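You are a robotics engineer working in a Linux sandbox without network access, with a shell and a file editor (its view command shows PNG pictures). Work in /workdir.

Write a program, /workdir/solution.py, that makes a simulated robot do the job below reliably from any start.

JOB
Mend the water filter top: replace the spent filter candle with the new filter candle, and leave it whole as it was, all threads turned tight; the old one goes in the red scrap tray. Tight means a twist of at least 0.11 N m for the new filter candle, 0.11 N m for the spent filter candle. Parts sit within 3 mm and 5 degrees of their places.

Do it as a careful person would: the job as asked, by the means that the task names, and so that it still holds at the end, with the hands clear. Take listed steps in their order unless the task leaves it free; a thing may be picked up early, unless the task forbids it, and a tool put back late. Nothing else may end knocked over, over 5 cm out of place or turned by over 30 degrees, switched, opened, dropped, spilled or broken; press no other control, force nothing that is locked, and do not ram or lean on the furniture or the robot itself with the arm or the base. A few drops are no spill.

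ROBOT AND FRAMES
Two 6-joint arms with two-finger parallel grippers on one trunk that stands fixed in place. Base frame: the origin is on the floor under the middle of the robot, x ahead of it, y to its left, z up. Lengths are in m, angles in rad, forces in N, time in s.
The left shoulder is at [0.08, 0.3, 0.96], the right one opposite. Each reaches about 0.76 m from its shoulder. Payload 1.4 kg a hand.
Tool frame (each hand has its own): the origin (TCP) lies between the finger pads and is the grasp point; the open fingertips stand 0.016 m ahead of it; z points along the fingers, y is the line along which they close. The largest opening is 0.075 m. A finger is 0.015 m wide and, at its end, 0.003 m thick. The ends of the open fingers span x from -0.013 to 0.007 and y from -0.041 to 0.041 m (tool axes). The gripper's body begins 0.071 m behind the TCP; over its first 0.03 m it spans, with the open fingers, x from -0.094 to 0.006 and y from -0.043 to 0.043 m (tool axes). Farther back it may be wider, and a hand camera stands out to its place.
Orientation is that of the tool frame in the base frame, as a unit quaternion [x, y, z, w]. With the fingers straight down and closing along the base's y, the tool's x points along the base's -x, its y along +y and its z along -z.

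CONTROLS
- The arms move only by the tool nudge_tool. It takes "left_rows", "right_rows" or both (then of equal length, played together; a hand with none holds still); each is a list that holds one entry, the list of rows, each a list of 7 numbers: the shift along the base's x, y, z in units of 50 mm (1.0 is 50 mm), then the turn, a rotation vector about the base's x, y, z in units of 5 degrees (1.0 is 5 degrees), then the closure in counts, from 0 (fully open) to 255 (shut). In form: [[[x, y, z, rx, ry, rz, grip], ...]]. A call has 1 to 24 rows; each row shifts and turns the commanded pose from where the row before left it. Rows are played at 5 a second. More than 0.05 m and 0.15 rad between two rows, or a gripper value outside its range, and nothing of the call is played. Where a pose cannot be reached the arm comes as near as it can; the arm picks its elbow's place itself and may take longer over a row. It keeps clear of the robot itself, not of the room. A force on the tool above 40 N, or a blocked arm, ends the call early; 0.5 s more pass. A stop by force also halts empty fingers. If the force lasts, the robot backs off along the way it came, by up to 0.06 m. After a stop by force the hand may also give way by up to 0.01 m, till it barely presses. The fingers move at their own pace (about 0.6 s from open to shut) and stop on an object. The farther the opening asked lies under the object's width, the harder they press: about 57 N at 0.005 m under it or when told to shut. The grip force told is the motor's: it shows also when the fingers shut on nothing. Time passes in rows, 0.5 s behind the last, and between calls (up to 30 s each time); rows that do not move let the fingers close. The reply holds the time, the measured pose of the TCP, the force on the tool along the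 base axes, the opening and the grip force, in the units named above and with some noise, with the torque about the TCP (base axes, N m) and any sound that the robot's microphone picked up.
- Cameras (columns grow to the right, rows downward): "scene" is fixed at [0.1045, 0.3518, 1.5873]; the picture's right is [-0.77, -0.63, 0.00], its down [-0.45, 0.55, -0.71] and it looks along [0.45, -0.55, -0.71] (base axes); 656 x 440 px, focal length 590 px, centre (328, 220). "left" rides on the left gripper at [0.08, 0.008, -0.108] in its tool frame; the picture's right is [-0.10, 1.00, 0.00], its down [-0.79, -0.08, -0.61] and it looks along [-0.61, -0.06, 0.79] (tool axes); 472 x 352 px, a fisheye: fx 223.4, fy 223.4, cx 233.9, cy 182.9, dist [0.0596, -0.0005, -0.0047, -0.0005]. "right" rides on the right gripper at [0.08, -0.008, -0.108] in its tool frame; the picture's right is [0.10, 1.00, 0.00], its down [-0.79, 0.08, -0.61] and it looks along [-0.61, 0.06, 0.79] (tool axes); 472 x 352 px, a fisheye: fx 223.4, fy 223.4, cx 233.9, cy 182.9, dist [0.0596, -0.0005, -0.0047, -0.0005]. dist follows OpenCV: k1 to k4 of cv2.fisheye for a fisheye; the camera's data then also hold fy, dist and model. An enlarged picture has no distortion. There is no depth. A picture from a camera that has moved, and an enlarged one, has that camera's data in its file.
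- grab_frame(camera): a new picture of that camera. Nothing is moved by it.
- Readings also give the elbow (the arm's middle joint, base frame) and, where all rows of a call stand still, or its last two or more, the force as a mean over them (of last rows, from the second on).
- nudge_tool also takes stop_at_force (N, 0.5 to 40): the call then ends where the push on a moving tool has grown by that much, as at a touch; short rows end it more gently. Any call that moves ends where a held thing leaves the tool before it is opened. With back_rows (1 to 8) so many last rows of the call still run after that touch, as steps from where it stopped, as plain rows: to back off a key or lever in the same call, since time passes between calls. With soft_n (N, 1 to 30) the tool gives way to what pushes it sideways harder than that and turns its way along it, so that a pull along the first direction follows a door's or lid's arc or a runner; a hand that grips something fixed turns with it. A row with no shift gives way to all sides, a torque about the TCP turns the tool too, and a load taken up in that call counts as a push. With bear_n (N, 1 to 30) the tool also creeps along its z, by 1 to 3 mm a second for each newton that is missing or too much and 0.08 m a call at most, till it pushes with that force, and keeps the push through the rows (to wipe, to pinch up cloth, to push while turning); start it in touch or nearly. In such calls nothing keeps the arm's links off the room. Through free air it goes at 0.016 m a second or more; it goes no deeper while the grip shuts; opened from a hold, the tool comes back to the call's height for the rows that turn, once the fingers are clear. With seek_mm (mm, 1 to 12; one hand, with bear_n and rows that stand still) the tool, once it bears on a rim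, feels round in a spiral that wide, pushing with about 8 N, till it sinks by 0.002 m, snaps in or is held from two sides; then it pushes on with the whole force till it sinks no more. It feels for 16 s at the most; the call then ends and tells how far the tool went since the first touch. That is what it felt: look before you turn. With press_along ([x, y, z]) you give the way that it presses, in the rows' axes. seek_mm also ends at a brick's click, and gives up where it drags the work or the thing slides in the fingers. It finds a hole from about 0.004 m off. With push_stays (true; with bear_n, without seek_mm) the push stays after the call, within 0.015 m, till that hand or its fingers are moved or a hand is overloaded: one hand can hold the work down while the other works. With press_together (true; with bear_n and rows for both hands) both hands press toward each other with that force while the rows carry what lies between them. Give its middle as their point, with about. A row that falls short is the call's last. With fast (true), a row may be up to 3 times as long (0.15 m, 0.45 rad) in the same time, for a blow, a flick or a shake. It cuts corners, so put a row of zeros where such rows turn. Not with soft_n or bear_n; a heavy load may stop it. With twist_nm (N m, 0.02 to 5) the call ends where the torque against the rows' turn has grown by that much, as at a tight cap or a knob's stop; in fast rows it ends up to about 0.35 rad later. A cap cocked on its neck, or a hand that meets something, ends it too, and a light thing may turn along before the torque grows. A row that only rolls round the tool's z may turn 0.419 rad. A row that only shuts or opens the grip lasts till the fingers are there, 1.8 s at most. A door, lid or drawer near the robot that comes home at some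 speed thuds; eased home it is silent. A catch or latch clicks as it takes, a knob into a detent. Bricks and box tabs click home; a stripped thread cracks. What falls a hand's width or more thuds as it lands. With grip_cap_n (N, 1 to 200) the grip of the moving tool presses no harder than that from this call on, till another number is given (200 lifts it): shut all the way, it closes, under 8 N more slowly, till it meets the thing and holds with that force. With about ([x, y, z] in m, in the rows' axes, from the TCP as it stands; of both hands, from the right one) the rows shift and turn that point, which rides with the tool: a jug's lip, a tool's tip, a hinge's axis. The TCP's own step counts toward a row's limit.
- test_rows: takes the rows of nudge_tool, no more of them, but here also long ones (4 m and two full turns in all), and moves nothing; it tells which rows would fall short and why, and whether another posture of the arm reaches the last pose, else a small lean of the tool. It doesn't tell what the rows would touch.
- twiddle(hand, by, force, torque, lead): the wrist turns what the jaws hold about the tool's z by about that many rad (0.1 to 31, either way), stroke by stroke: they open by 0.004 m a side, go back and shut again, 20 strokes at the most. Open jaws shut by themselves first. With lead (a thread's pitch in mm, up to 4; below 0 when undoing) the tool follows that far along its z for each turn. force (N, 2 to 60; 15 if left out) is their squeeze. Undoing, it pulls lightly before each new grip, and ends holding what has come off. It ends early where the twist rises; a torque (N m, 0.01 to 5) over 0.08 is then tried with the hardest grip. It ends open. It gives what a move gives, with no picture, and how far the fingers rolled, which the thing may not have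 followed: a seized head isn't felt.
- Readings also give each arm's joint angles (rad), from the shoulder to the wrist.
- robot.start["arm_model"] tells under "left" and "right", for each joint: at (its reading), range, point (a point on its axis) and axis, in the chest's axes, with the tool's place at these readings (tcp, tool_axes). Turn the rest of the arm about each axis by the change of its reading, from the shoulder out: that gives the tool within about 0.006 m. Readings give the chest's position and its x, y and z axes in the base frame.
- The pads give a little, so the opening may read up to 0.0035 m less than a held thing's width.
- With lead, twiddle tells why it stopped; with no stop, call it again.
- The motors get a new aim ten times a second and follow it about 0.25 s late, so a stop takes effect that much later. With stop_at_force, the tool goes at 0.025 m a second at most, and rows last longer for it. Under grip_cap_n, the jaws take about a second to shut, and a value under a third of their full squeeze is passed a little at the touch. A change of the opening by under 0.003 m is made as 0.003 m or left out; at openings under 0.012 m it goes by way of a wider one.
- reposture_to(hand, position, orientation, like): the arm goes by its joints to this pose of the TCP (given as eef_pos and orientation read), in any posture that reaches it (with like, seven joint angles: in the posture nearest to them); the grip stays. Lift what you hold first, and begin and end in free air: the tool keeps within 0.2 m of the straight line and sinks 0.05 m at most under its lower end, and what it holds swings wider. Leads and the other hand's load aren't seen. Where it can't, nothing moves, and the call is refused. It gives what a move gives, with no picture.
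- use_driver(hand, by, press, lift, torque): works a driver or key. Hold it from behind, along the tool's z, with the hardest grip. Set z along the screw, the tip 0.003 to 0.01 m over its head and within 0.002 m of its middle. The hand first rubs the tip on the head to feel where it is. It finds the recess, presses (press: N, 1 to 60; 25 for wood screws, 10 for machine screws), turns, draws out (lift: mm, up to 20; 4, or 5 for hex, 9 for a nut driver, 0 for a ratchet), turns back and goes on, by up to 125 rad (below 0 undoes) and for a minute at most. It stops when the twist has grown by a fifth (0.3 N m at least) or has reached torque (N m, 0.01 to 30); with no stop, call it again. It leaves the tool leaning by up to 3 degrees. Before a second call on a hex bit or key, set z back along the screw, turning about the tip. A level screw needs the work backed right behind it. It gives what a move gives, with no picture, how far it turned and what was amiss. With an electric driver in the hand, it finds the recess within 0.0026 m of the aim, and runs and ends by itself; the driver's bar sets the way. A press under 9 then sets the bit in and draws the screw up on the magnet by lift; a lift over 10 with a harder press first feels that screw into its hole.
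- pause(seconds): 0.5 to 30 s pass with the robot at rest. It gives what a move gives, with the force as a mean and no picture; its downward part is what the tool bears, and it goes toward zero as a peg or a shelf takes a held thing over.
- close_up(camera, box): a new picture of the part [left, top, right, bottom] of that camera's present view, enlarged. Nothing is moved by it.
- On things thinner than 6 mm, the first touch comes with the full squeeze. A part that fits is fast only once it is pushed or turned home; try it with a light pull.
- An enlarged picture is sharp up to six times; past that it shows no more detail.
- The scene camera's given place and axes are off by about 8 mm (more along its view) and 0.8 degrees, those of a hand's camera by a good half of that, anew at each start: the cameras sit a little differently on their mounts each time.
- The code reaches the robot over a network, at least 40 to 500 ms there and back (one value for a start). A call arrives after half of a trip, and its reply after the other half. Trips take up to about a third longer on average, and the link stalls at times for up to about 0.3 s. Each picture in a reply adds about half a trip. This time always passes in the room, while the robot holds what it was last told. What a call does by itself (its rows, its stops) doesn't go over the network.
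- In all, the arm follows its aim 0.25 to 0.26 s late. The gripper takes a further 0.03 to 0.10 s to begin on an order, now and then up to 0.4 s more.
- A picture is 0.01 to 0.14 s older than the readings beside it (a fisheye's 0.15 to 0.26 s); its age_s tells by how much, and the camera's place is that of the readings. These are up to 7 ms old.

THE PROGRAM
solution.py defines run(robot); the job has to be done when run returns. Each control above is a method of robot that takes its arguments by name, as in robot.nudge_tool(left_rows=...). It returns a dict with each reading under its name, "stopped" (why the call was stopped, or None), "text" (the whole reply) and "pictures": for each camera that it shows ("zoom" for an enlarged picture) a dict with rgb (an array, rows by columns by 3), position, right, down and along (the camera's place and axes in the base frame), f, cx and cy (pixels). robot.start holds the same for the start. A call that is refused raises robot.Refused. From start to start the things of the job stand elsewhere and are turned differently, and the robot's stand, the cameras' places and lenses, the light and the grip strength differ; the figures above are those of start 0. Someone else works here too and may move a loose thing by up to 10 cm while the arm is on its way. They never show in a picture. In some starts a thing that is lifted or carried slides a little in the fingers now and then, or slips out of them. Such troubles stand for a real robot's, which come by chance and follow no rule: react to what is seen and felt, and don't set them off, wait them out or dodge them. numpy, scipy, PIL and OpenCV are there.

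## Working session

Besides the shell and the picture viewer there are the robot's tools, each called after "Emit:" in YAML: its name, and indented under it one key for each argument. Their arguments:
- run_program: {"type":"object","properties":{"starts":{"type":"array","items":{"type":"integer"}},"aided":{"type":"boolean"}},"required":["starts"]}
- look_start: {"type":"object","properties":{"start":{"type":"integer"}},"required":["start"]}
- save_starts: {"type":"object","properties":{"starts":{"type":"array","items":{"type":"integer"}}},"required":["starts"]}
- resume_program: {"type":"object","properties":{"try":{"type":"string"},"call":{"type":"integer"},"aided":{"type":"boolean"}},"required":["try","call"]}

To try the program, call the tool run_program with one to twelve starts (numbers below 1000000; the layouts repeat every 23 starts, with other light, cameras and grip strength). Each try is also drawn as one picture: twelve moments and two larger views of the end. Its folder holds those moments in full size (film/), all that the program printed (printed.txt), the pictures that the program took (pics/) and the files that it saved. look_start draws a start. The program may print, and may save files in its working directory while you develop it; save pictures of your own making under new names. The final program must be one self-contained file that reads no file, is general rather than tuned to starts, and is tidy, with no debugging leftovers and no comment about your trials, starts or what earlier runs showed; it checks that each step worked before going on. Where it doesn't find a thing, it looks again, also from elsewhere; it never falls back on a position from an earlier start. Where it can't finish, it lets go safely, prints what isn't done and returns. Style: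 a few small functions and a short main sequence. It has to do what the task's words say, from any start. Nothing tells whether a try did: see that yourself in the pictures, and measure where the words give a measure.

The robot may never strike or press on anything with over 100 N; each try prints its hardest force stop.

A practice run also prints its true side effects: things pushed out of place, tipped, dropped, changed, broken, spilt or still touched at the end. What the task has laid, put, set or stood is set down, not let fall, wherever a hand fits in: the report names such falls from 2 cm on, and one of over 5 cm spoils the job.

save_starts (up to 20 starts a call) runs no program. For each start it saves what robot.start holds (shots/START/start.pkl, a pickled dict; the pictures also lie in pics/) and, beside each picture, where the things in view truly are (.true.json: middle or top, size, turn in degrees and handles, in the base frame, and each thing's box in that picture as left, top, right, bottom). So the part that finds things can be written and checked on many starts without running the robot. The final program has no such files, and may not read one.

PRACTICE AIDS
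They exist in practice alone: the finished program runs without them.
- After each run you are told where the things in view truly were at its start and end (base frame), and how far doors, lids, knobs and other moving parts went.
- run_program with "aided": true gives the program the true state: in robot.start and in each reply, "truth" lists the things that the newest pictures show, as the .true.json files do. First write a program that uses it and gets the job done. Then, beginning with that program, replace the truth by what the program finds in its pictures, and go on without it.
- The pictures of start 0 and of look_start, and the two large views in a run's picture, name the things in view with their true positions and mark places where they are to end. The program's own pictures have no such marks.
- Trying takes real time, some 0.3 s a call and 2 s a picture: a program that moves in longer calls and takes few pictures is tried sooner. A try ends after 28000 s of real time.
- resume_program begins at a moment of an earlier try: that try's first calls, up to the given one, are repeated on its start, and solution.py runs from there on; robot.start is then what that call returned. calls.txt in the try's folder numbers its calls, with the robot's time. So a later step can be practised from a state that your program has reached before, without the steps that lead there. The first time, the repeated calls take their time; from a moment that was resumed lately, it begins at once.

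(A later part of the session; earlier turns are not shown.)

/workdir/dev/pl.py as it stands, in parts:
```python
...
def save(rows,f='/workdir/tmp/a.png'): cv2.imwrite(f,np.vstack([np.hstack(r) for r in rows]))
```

Emit:
run_program:
  starts: [257,258,259,260,261,262,263,264,265,266,267,268]

```text
start 257: the program ran to its end; ended at 886 s after 499 calls; force stops 0; side effects: none; picture: runs/038_start257/film.png
truly, at the start (base frame, m): chamber lid middle [0.547, -0.36, 0.889], turned -90.0 degrees; new filter candle middle [0.525, 0.168, 0.774], turned -118.0 degrees; red scrap tray top [0.547, -0.108, 0.751], turned 97.0 degrees; filter chamber middle [0.547, -0.36, 0.808], turned -90.0 degrees; filter work board middle [0.547, -0.16, 0.748], turned -90.0 degrees; washing basket middle [0.62, 0.455, 0.78], turned 0.0 degrees; green school t-shirt middle [0.623, 0.461, 0.769], its own corners (two of the hem, then the upper outer ends) [[0.636, 0.428, 0.745], [0.64, 0.454, 0.74], [0.708, 0.519, 0.74], [0.521, 0.434, 0.74]], the middle of its top edge [0.605, 0.505, 0.741], 22% lying open; scrap tray middle [0.547, -0.108, 0.762], turned 7.0 degrees
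truly, at the end (base frame, m): candle cage middle [0.544, -0.358, 0.804], turned -88.0 degrees; strainer dish middle [0.542, -0.357, 0.862], turned -90.0 degrees; chamber lid middle [0.543, -0.359, 0.889], turned -90.0 degrees; new filter candle middle [0.543, -0.358, 0.795], turned 101.0 degrees; spent filter candle middle [0.55, -0.107, 0.785], turned -58.0 degrees; red scrap tray top [0.547, -0.108, 0.751], turned 97.0 degrees; filter chamber middle [0.543, -0.358, 0.808], turned -92.0 degrees; filter work board middle [0.547, -0.16, 0.748], turned -90.0 degrees; scrap tray middle [0.547, -0.108, 0.762], turned 7.0 degrees; washing basket middle [0.62, 0.455, 0.78], turned 0.0 degrees; green school t-shirt middle [0.623, 0.461, 0.769], its own corners (two of the hem, then the upper outer ends) [[0.636, 0.428, 0.745], [0.64, 0.454, 0.74], [0.708, 0.519, 0.74], [0.521, 0.434, 0.74]], the middle of its top edge [0.605, 0.505, 0.741], 22% lying open

start 258: the program ran to its end; ended at 753 s after 501 calls; force stops 0; side effects: none; picture: runs/038_start258/film.png
truly, at the start (base frame, m): chamber lid middle [0.497, -0.31, 0.889], turned -90.0 degrees; new filter candle middle [0.484, 0.198, 0.774], turned -46.0 degrees; red scrap tray top [0.41, 0.018, 0.751], turned 10.0 degrees; scrap tray middle [0.41, 0.018, 0.762], turned -80.0 degrees; washing basket middle [0.57, 0.505, 0.78], turned 0.0 degrees; green school t-shirt middle [0.573, 0.511, 0.769], its own corners (two of the hem, then the upper outer ends) [[0.586, 0.478, 0.745], [0.59, 0.504, 0.74], [0.658, 0.569, 0.74], [0.471, 0.484, 0.74]], the middle of its top edge [0.555, 0.555, 0.741], 22% lying open
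truly, at the end (base frame, m): candle cage middle [0.494, -0.312, 0.804], turned -90.0 degrees; strainer dish middle [0.494, -0.311, 0.862], turned -89.0 degrees; carbon cartridge middle [0.494, -0.312, 0.871], turned -90.0 degrees; chamber lid middle [0.494, -0.312, 0.889], turned -89.0 degrees; new filter candle middle [0.493, -0.311, 0.795], turned 116.0 degrees; spent filter candle middle [0.418, 0.022, 0.785], turned -39.0 degrees; red scrap tray top [0.41, 0.018, 0.751], turned 9.0 degrees; filter chamber middle [0.493, -0.311, 0.808], turned -91.0 degrees; filter work board middle [0.497, -0.11, 0.748], turned -90.0 degrees; scrap tray middle [0.41, 0.018, 0.762], turned -81.0 degrees; washing basket middle [0.57, 0.505, 0.78], turned 0.0 degrees; green school t-shirt middle [0.573, 0.511, 0.769], its own corners (two of the hem, then the upper outer ends) [[0.586, 0.478, 0.745], [0.59, 0.504, 0.74], [0.658, 0.569, 0.74], [0.471, 0.484, 0.74]], the middle of its top edge [0.555, 0.555, 0.741], 22% lying open

start 259: the program ran to its end; ended at 831 s after 495 calls; force stops 0; side effects: none; picture: runs/038_start259/film.png
truly, at the start (base frame, m): chamber lid middle [0.547, -0.36, 0.889], turned -90.0 degrees; new filter candle middle [0.498, 0.117, 0.774], turned -151.0 degrees; red scrap tray top [0.596, -0.148, 0.751], turned -74.0 degrees; filter chamber middle [0.547, -0.36, 0.808], turned -90.0 degrees; washing basket middle [0.62, 0.455, 0.78], turned 0.0 degrees; green school t-shirt middle [0.623, 0.461, 0.769], its own corners (two of the hem, then the upper outer ends) [[0.636, 0.428, 0.745], [0.64, 0.454, 0.74], [0.708, 0.519, 0.74], [0.521, 0.434, 0.74]], the middle of its top edge [0.605, 0.505, 0.741], 22% lying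 open
truly, at the end (base frame, m): candle cage middle [0.551, -0.358, 0.804], turned -90.0 degrees; strainer dish middle [0.551, -0.356, 0.862], turned -90.0 degrees; chamber lid middle [0.551, -0.356, 0.889], turned -90.0 degrees; new filter candle middle [0.551, -0.357, 0.795], turned 89.0 degrees; spent filter candle middle [0.603, -0.146, 0.785], turned -61.0 degrees; red scrap tray top [0.598, -0.148, 0.751], turned -74.0 degrees; filter chamber middle [0.551, -0.357, 0.808], turned -91.0 degrees; filter work board middle [0.547, -0.16, 0.748], turned -90.0 degrees; scrap tray middle [0.598, -0.148, 0.762], turned -164.0 degrees; washing basket middle [0.62, 0.455, 0.78], turned 0.0 degrees; green school t-shirt middle [0.623, 0.461, 0.769], its own corners (two of the hem, then the upper outer ends) [[0.636, 0.428, 0.745], [0.64, 0.454, 0.74], [0.708, 0.519, 0.74], [0.521, 0.434, 0.74]], the middle of its top edge [0.605, 0.505, 0.741], 22% lying open

start 260: the program ran to its end; ended at 933 s after 548 calls; force stops 0; side effects: none; picture: runs/038_start260/film.png
truly, at the start (base frame, m): chamber lid middle [0.397, -0.26, 0.889], turned -90.0 degrees; new filter candle middle [0.408, 0.266, 0.774], turned -18.0 degrees; red scrap tray top [0.431, -0.011, 0.751], turned -139.0 degrees; filter chamber middle [0.397, -0.26, 0.808], turned -90.0 degrees; filter work board middle [0.397, -0.06, 0.748], turned -90.0 degrees; scrap tray middle [0.431, -0.011, 0.762], turned 131.0 degrees; washing basket middle [0.47, 0.555, 0.78], turned 0.0 degrees; green school t-shirt middle [0.473, 0.561, 0.769], its own corners (two of the hem, then the upper outer ends) [[0.486, 0.528, 0.745], [0.49, 0.554, 0.74], [0.558, 0.619, 0.74], [0.371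, 0.534, 0.74]], the middle of its top edge [0.455, 0.605, 0.741], 22% lying open
truly, at the end (base frame, m): candle cage middle [0.394, -0.261, 0.804], turned -91.0 degrees; strainer dish middle [0.392, -0.26, 0.862], turned -92.0 degrees; chamber lid middle [0.395, -0.261, 0.889], turned -90.0 degrees; new filter candle middle [0.393, -0.26, 0.795], turned -61.0 degrees; spent filter candle middle [0.434, -0.008, 0.785], turned -62.0 degrees; red scrap tray top [0.431, -0.011, 0.751], turned -139.0 degrees; filter chamber middle [0.393, -0.26, 0.808], turned -93.0 degrees; filter work board middle [0.397, -0.06, 0.748], turned -90.0 degrees; washing basket middle [0.47, 0.555, 0.78], turned 0.0 degrees; green school t-shirt middle [0.473, 0.561, 0.769], its own corners (two of the hem, then the upper outer ends) [[0.486, 0.528, 0.745], [0.49, 0.554, 0.74], [0.558, 0.619, 0.74], [0.371, 0.534, 0.74]], the middle of its top edge [0.455, 0.605, 0.741], 22% lying open; scrap tray middle [0.431, -0.011, 0.762], turned 131.0 degrees

start 261: the program ran to its end; ended at 966 s after 548 calls; force stops 0; side effects: none; picture: runs/038_start261/film.png
truly, at the start (base frame, m): chamber lid middle [0.497, -0.36, 0.889], turned -90.0 degrees; new filter candle middle [0.502, 0.064, 0.774], turned 17.0 degrees; red scrap tray top [0.493, -0.172, 0.751], turned -68.0 degrees; filter chamber middle [0.497, -0.36, 0.808], turned -90.0 degrees; green school t-shirt middle [0.573, 0.461, 0.769], its own corners (two of the hem, then the upper outer ends) [[0.586, 0.428, 0.745], [0.59, 0.454, 0.74], [0.658, 0.519, 0.74], [0.471, 0.434, 0.74]], the middle of its top edge [0.555, 0.505, 0.741], 22% lying open; washing basket middle [0.57, 0.455, 0.78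], turned 0.0 degrees; scrap tray middle [0.493, -0.172, 0.762], turned -158.0 degrees; filter work board middle [0.497, -0.16, 0.748], turned -90.0 degrees
truly, at the end (base frame, m): candle cage middle [0.496, -0.357, 0.804], turned -88.0 degrees; strainer dish middle [0.495, -0.356, 0.862], turned -89.0 degrees; carbon cartridge middle [0.495, -0.357, 0.871], turned -90.0 degrees; chamber lid middle [0.496, -0.357, 0.889], turned -89.0 degrees; new filter candle middle [0.495, -0.358, 0.795], turned 102.0 degrees; spent filter candle middle [0.489, -0.172, 0.785], turned -61.0 degrees; red scrap tray top [0.493, -0.172, 0.751], turned -68.0 degrees; filter chamber middle [0.495, -0.358, 0.808], turned -90.0 degrees; scrap tray middle [0.493, -0.172, 0.762], turned -158.0 degrees; filter work board middle [0.497, -0.16, 0.748], turned -90.0 degrees; green school t-shirt middle [0.573, 0.461, 0.769], its own corners (two of the hem, then the upper outer ends) [[0.586, 0.428, 0.745], [0.59, 0.454, 0.74], [0.658, 0.519, 0.74], [0.471, 0.434, 0.74]], the middle of its top edge [0.555, 0.505, 0.741], 22% lying open; washing basket middle [0.57, 0.455, 0.78], turned 0.0 degrees

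start 262: the program ran to its end; ended at 845 s after 540 calls; force stops 0; side effects: none; picture: runs/038_start262/film.png
truly, at the start (base frame, m): chamber lid middle [0.547, -0.31, 0.889], turned -90.0 degrees; new filter candle middle [0.545, 0.16, 0.774], turned 94.0 degrees; red scrap tray top [0.477, 0.004, 0.751], turned -131.0 degrees; scrap tray middle [0.477, 0.004, 0.762], turned 139.0 degrees
truly, at the end (base frame, m): candle cage middle [0.544, -0.308, 0.804], turned -91.0 degrees; strainer dish middle [0.542, -0.308, 0.862], turned -91.0 degrees; chamber lid middle [0.544, -0.308, 0.889], turned -90.0 degrees; new filter candle middle [0.543, -0.308, 0.795], turned 114.0 degrees; spent filter candle middle [0.481, 0.006, 0.785], turned -50.0 degrees; red scrap tray top [0.477, 0.004, 0.751], turned -131.0 degrees; filter chamber middle [0.543, -0.308, 0.808], turned -91.0 degrees; filter work board middle [0.547, -0.11, 0.748], turned -90.0 degrees; scrap tray middle [0.477, 0.004, 0.762], turned 139.0 degrees

start 263: the program ran to its end; ended at 764 s after 525 calls; force stops 0; side effects: none; picture: runs/038_start263/film.png
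truly, at the start (base frame, m): chamber lid middle [0.497, -0.26, 0.889], turned -90.0 degrees; new filter candle middle [0.497, 0.183, 0.774], turned 13.0 degrees; red scrap tray top [0.421, 0.029, 0.751], turned 159.0 degrees; scrap tray middle [0.421, 0.029, 0.762], turned 69.0 degrees
truly, at the end (base frame, m): candle cage middle [0.49, -0.26, 0.804], turned -90.0 degrees; strainer dish middle [0.488, -0.26, 0.862], turned -90.0 degrees; carbon cartridge middle [0.488, -0.259, 0.871], turned -90.0 degrees; chamber lid middle [0.49, -0.261, 0.889], turned -90.0 degrees; new filter candle middle [0.49, -0.26, 0.795], turned 113.0 degrees; spent filter candle middle [0.424, 0.036, 0.785], turned -60.0 degrees; red scrap tray top [0.421, 0.029, 0.751], turned 159.0 degrees; filter chamber middle [0.49, -0.26, 0.808], turned -92.0 degrees; scrap tray middle [0.421, 0.029, 0.762], turned 69.0 degrees; filter work board middle [0.497, -0.06, 0.748], turned -90.0 degrees

start 264: the program ran to its end; ended at 803 s after 524 calls; force stops 0; side effects: none; picture: runs/038_start264/film.png
truly, at the start (base frame, m): chamber lid middle [0.447, -0.31, 0.889], turned -90.0 degrees; new filter candle middle [0.429, 0.233, 0.774], turned 8.0 degrees; red scrap tray top [0.417, 0.002, 0.751], turned -36.0 degrees; green school t-shirt middle [0.523, 0.511, 0.769], its own corners (two of the hem, then the upper outer ends) [[0.536, 0.478, 0.745], [0.54, 0.504, 0.74], [0.608, 0.569, 0.74], [0.421, 0.484, 0.74]], the middle of its top edge [0.505, 0.555, 0.741], 22% lying open; washing basket middle [0.52, 0.505, 0.78], turned 0.0 degrees; scrap tray middle [0.417, 0.002, 0.762], turned -126.0 degrees; filter chamber middle [0.447, -0.31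, 0.808], turned -90.0 degrees
truly, at the end (base frame, m): candle cage middle [0.446, -0.31, 0.804], turned -94.0 degrees; strainer dish middle [0.443, -0.309, 0.862], turned -91.0 degrees; carbon cartridge middle [0.443, -0.309, 0.871], turned -91.0 degrees; chamber lid middle [0.445, -0.31, 0.889], turned -90.0 degrees; new filter candle middle [0.445, -0.309, 0.795], turned 156.0 degrees; spent filter candle middle [0.421, 0.008, 0.785], turned -47.0 degrees; red scrap tray top [0.417, 0.002, 0.751], turned -36.0 degrees; filter chamber middle [0.445, -0.309, 0.808], turned -93.0 degrees; filter work board middle [0.447, -0.11, 0.748], turned -90.0 degrees; green school t-shirt middle [0.523, 0.511, 0.769], its own corners (two of the hem, then the upper outer ends) [[0.536, 0.478, 0.745], [0.54, 0.504, 0.74], [0.608, 0.569, 0.74], [0.421, 0.484, 0.74]], the middle of its top edge [0.505, 0.555, 0.741], 22% lying open; washing basket middle [0.52, 0.505, 0.78], turned 0.0 degrees; scrap tray middle [0.417, 0.002, 0.762], turned -126.0 degrees

start 265: the program ran to its end; ended at 895 s after 550 calls; force stops 0; side effects: none; picture: runs/038_start265/film.png
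truly, at the start (base frame, m): chamber lid middle [0.547, -0.36, 0.889], turned -90.0 degrees; new filter candle middle [0.505, 0.043, 0.774], turned -77.0 degrees; red scrap tray top [0.546, -0.078, 0.751], turned 120.0 degrees; filter chamber middle [0.547, -0.36, 0.808], turned -90.0 degrees; washing basket middle [0.62, 0.455, 0.78], turned 0.0 degrees; green school t-shirt middle [0.623, 0.461, 0.769], its own corners (two of the hem, then the upper outer ends) [[0.636, 0.428, 0.745], [0.64, 0.454, 0.74], [0.708, 0.519, 0.74], [0.521, 0.434, 0.74]], the middle of its top edge [0.605, 0.505, 0.741], 22% lying open; filter work board middle [0.547, -0.16, 0.748], turned -90.0 degrees
truly, at the end (base frame, m): candle cage middle [0.543, -0.358, 0.804], turned -88.0 degrees; strainer dish middle [0.543, -0.358, 0.862], turned -90.0 degrees; chamber lid middle [0.542, -0.357, 0.889], turned -89.0 degrees; new filter candle middle [0.543, -0.359, 0.795], turned 110.0 degrees; spent filter candle middle [0.548, -0.076, 0.785], turned -50.0 degrees; red scrap tray top [0.546, -0.078, 0.751], turned 120.0 degrees; filter chamber middle [0.543, -0.359, 0.808], turned -92.0 degrees; filter work board middle [0.547, -0.16, 0.748], turned -90.0 degrees; scrap tray middle [0.546, -0.078, 0.762], turned 30.0 degrees; washing basket middle [0.62, 0.455, 0.78], turned 0.0 degrees; green school t-shirt middle [0.623, 0.461, 0.769], its own corners (two of the hem, then the upper outer ends) [[0.636, 0.428, 0.745], [0.64, 0.454, 0.74], [0.708, 0.519, 0.74], [0.521, 0.434, 0.74]], the middle of its top edge [0.605, 0.505, 0.741], 22% lying open

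start 266: the program ran to its end; ended at 844 s after 551 calls; force stops 0; side effects: none; picture: runs/038_start266/film.png
truly, at the start (base frame, m): chamber lid middle [0.447, -0.26, 0.889], turned -90.0 degrees; new filter candle middle [0.489, 0.004, 0.774], turned 130.0 degrees; red scrap tray top [0.316, -0.023, 0.751], turned 47.0 degrees; filter chamber middle [0.447, -0.26, 0.808], turned -90.0 degrees; scrap tray middle [0.316, -0.023, 0.762], turned -43.0 degrees; washing basket middle [0.52, 0.555, 0.78], turned 0.0 degrees; green school t-shirt middle [0.523, 0.561, 0.769], its own corners (two of the hem, then the upper outer ends) [[0.536, 0.528, 0.745], [0.54, 0.554, 0.74], [0.608, 0.619, 0.74], [0.421, 0.534, 0.74]], the middle of its top edge [0.505, 0.605, 0.741], 22% lying open; filter work board middle [0.447, -0.06, 0.748], turned -90.0 degrees
truly, at the end (base frame, m): candle cage middle [0.443, -0.258, 0.804], turned -90.0 degrees; strainer dish middle [0.442, -0.258, 0.862], turned -91.0 degrees; carbon cartridge middle [0.442, -0.257, 0.871], turned -90.0 degrees; chamber lid middle [0.444, -0.258, 0.889], turned -90.0 degrees; new filter candle middle [0.442, -0.258, 0.795], turned 118.0 degrees; spent filter candle middle [0.314, -0.021, 0.785], turned -55.0 degrees; red scrap tray top [0.316, -0.023, 0.751], turned 47.0 degrees; filter chamber middle [0.442, -0.258, 0.808], turned -92.0 degrees; scrap tray middle [0.316, -0.023, 0.762], turned -43.0 degrees; filter work board middle [0.447, -0.06, 0.748], turned -90.0 degrees; washing basket middle [0.52, 0.555, 0.78], turned 0.0 degrees; green school t-shirt middle [0.523, 0.561, 0.769], its own corners (two of the hem, then the upper outer ends) [[0.536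, 0.528, 0.745], [0.54, 0.554, 0.74], [0.608, 0.619, 0.74], [0.421, 0.534, 0.74]], the middle of its top edge [0.505, 0.605, 0.741], 22% lying open

start 267: the program ran to its end; ended at 966 s after 549 calls; force stops 0; side effects: none; picture: runs/038_start267/film.png
truly, at the start (base frame, m): chamber lid middle [0.447, -0.26, 0.889], turned -90.0 degrees; new filter candle middle [0.43, 0.395, 0.769], turned -84.0 degrees; red scrap tray top [0.398, 0.102, 0.751], turned -61.0 degrees; filter chamber middle [0.447, -0.26, 0.808], turned -90.0 degrees; scrap tray middle [0.398, 0.102, 0.762], turned -151.0 degrees; filter work board middle [0.447, -0.06, 0.748], turned -90.0 degrees; washing basket middle [0.52, 0.557, 0.78], turned 0.0 degrees; green school t-shirt middle [0.523, 0.563, 0.769], its own corners (two of the hem, then the upper outer ends) [[0.536, 0.529, 0.745], [0.54, 0.556, 0.74], [0.609, 0.62, 0.74], [0.421, 0.536, 0.74]], the middle of its top edge [0.505, 0.606, 0.741], 22% lying open
truly, at the end (base frame, m): candle cage middle [0.443, -0.257, 0.804], turned -91.0 degrees; strainer dish middle [0.441, -0.256, 0.862], turned -91.0 degrees; carbon cartridge middle [0.441, -0.256, 0.871], turned -91.0 degrees; chamber lid middle [0.443, -0.257, 0.889], turned -90.0 degrees; new filter candle middle [0.442, -0.256, 0.795], turned -98.0 degrees; spent filter candle middle [0.405, 0.102, 0.785], turned -51.0 degrees; red scrap tray top [0.398, 0.102, 0.751], turned -61.0 degrees; filter chamber middle [0.442, -0.256, 0.808], turned -92.0 degrees; scrap tray middle [0.398, 0.102, 0.762], turned -151.0 degrees; filter work board middle [0.447, -0.06, 0.748], turned -90.0 degrees; washing basket middle [0.52, 0.558,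 0.78], turned 0.0 degrees; green school t-shirt middle [0.523, 0.564, 0.769], its own corners (two of the hem, then the upper outer ends) [[0.536, 0.53, 0.745], [0.54, 0.557, 0.74], [0.609, 0.621, 0.74], [0.421, 0.537, 0.74]], the middle of its top edge [0.505, 0.607, 0.741], 22% lying open

start 268: the program ran to its end; ended at 785 s after 500 calls; force stops 0; side effects: none; picture: runs/038_start268/film.png
truly, at the start (base frame, m): chamber lid middle [0.497, -0.21, 0.889], turned -90.0 degrees; new filter candle middle [0.464, 0.258, 0.774], turned -17.0 degrees; red scrap tray top [0.4, 0.022, 0.751], turned 27.0 degrees; filter chamber middle [0.497, -0.21, 0.808], turned -90.0 degrees; scrap tray middle [0.4, 0.022, 0.762], turned -63.0 degrees; filter work board middle [0.497, -0.01, 0.748], turned -90.0 degrees
truly, at the end (base frame, m): candle cage middle [0.489, -0.21, 0.804], turned -91.0 degrees; strainer dish middle [0.489, -0.209, 0.862], turned -90.0 degrees; carbon cartridge middle [0.489, -0.209, 0.871], turned -90.0 degrees; chamber lid middle [0.489, -0.21, 0.889], turned -90.0 degrees; new filter candle middle [0.49, -0.21, 0.795], turned 122.0 degrees; spent filter candle middle [0.397, 0.021, 0.785], turned -58.0 degrees; red scrap tray top [0.4, 0.022, 0.751], turned 27.0 degrees; filter chamber middle [0.49, -0.21, 0.808], turned -91.0 degrees; scrap tray middle [0.4, 0.022, 0.762], turned -63.0 degrees
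```

```bash
cd /workdir && cmp solution.py runs/038_start268/solution.py && cmp solution.py runs/037_start245/solution.py && echo "solution.py is the version tried"; cat runs/038_start*/printed.txt | wc -c; python3 - <<'E'
import glob
from PIL import Image,ImageDraw
W=Image.new('RGB',(400*4,268*3))
for i,s in enumerate(range(257,269)):
    im=Image.open(sorted(glob.glob(f'/workdir/runs/038_start{s}/film/*.png'))[-1]).convert('RGB').resize((400,268)); ImageDraw.Draw(im).text((3,3),str(s),fill='yellow'); W.paste(im,(400*(i%4),268*(i//4)))
W.save('/workdir/tmp/a.png')
E
```

```text
solution.py is the version tried
0
```

View /workdir/tmp/a.png

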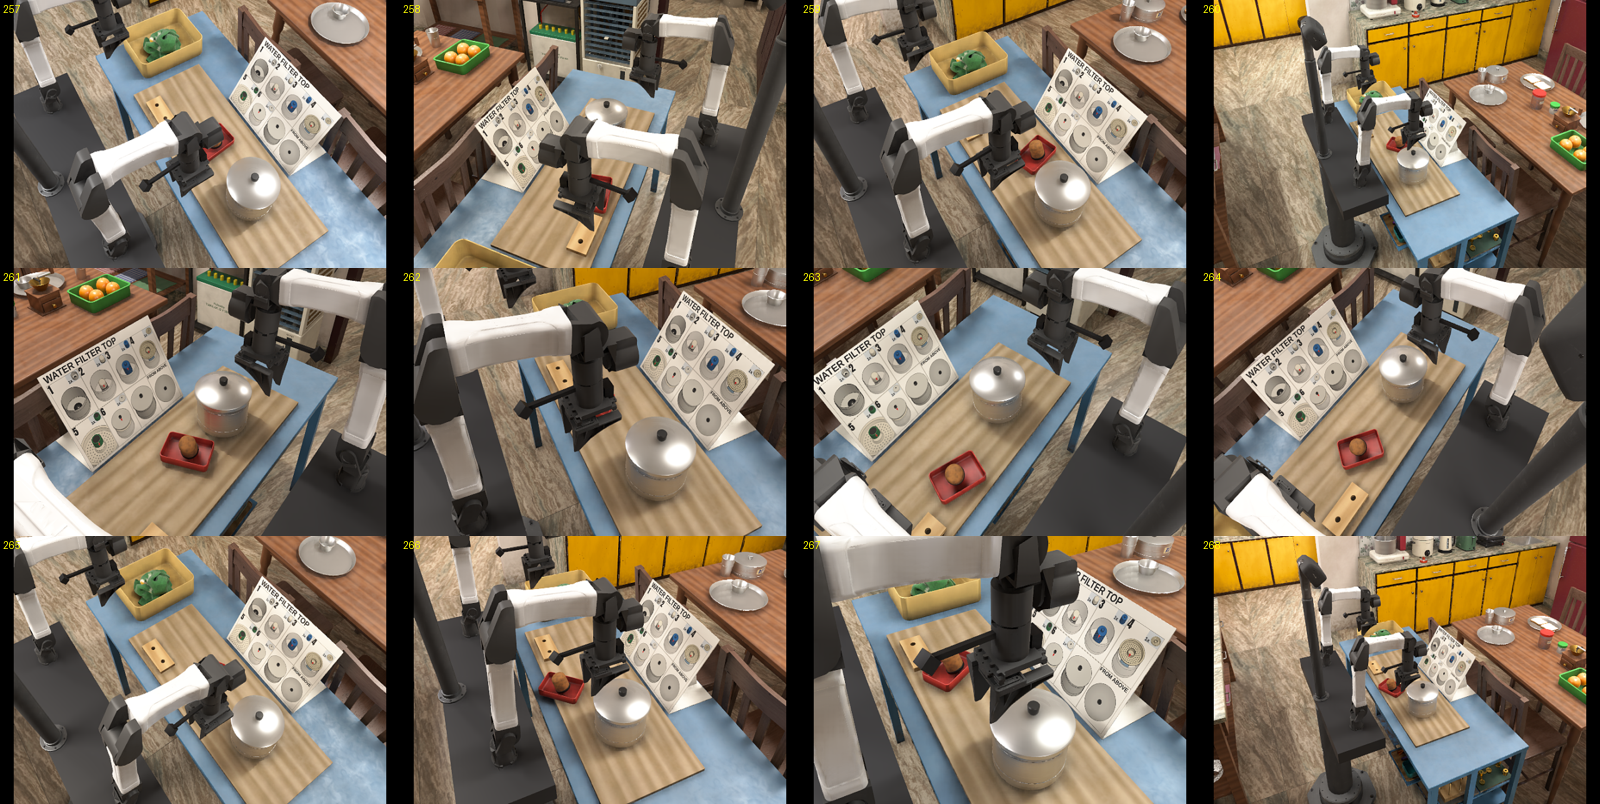

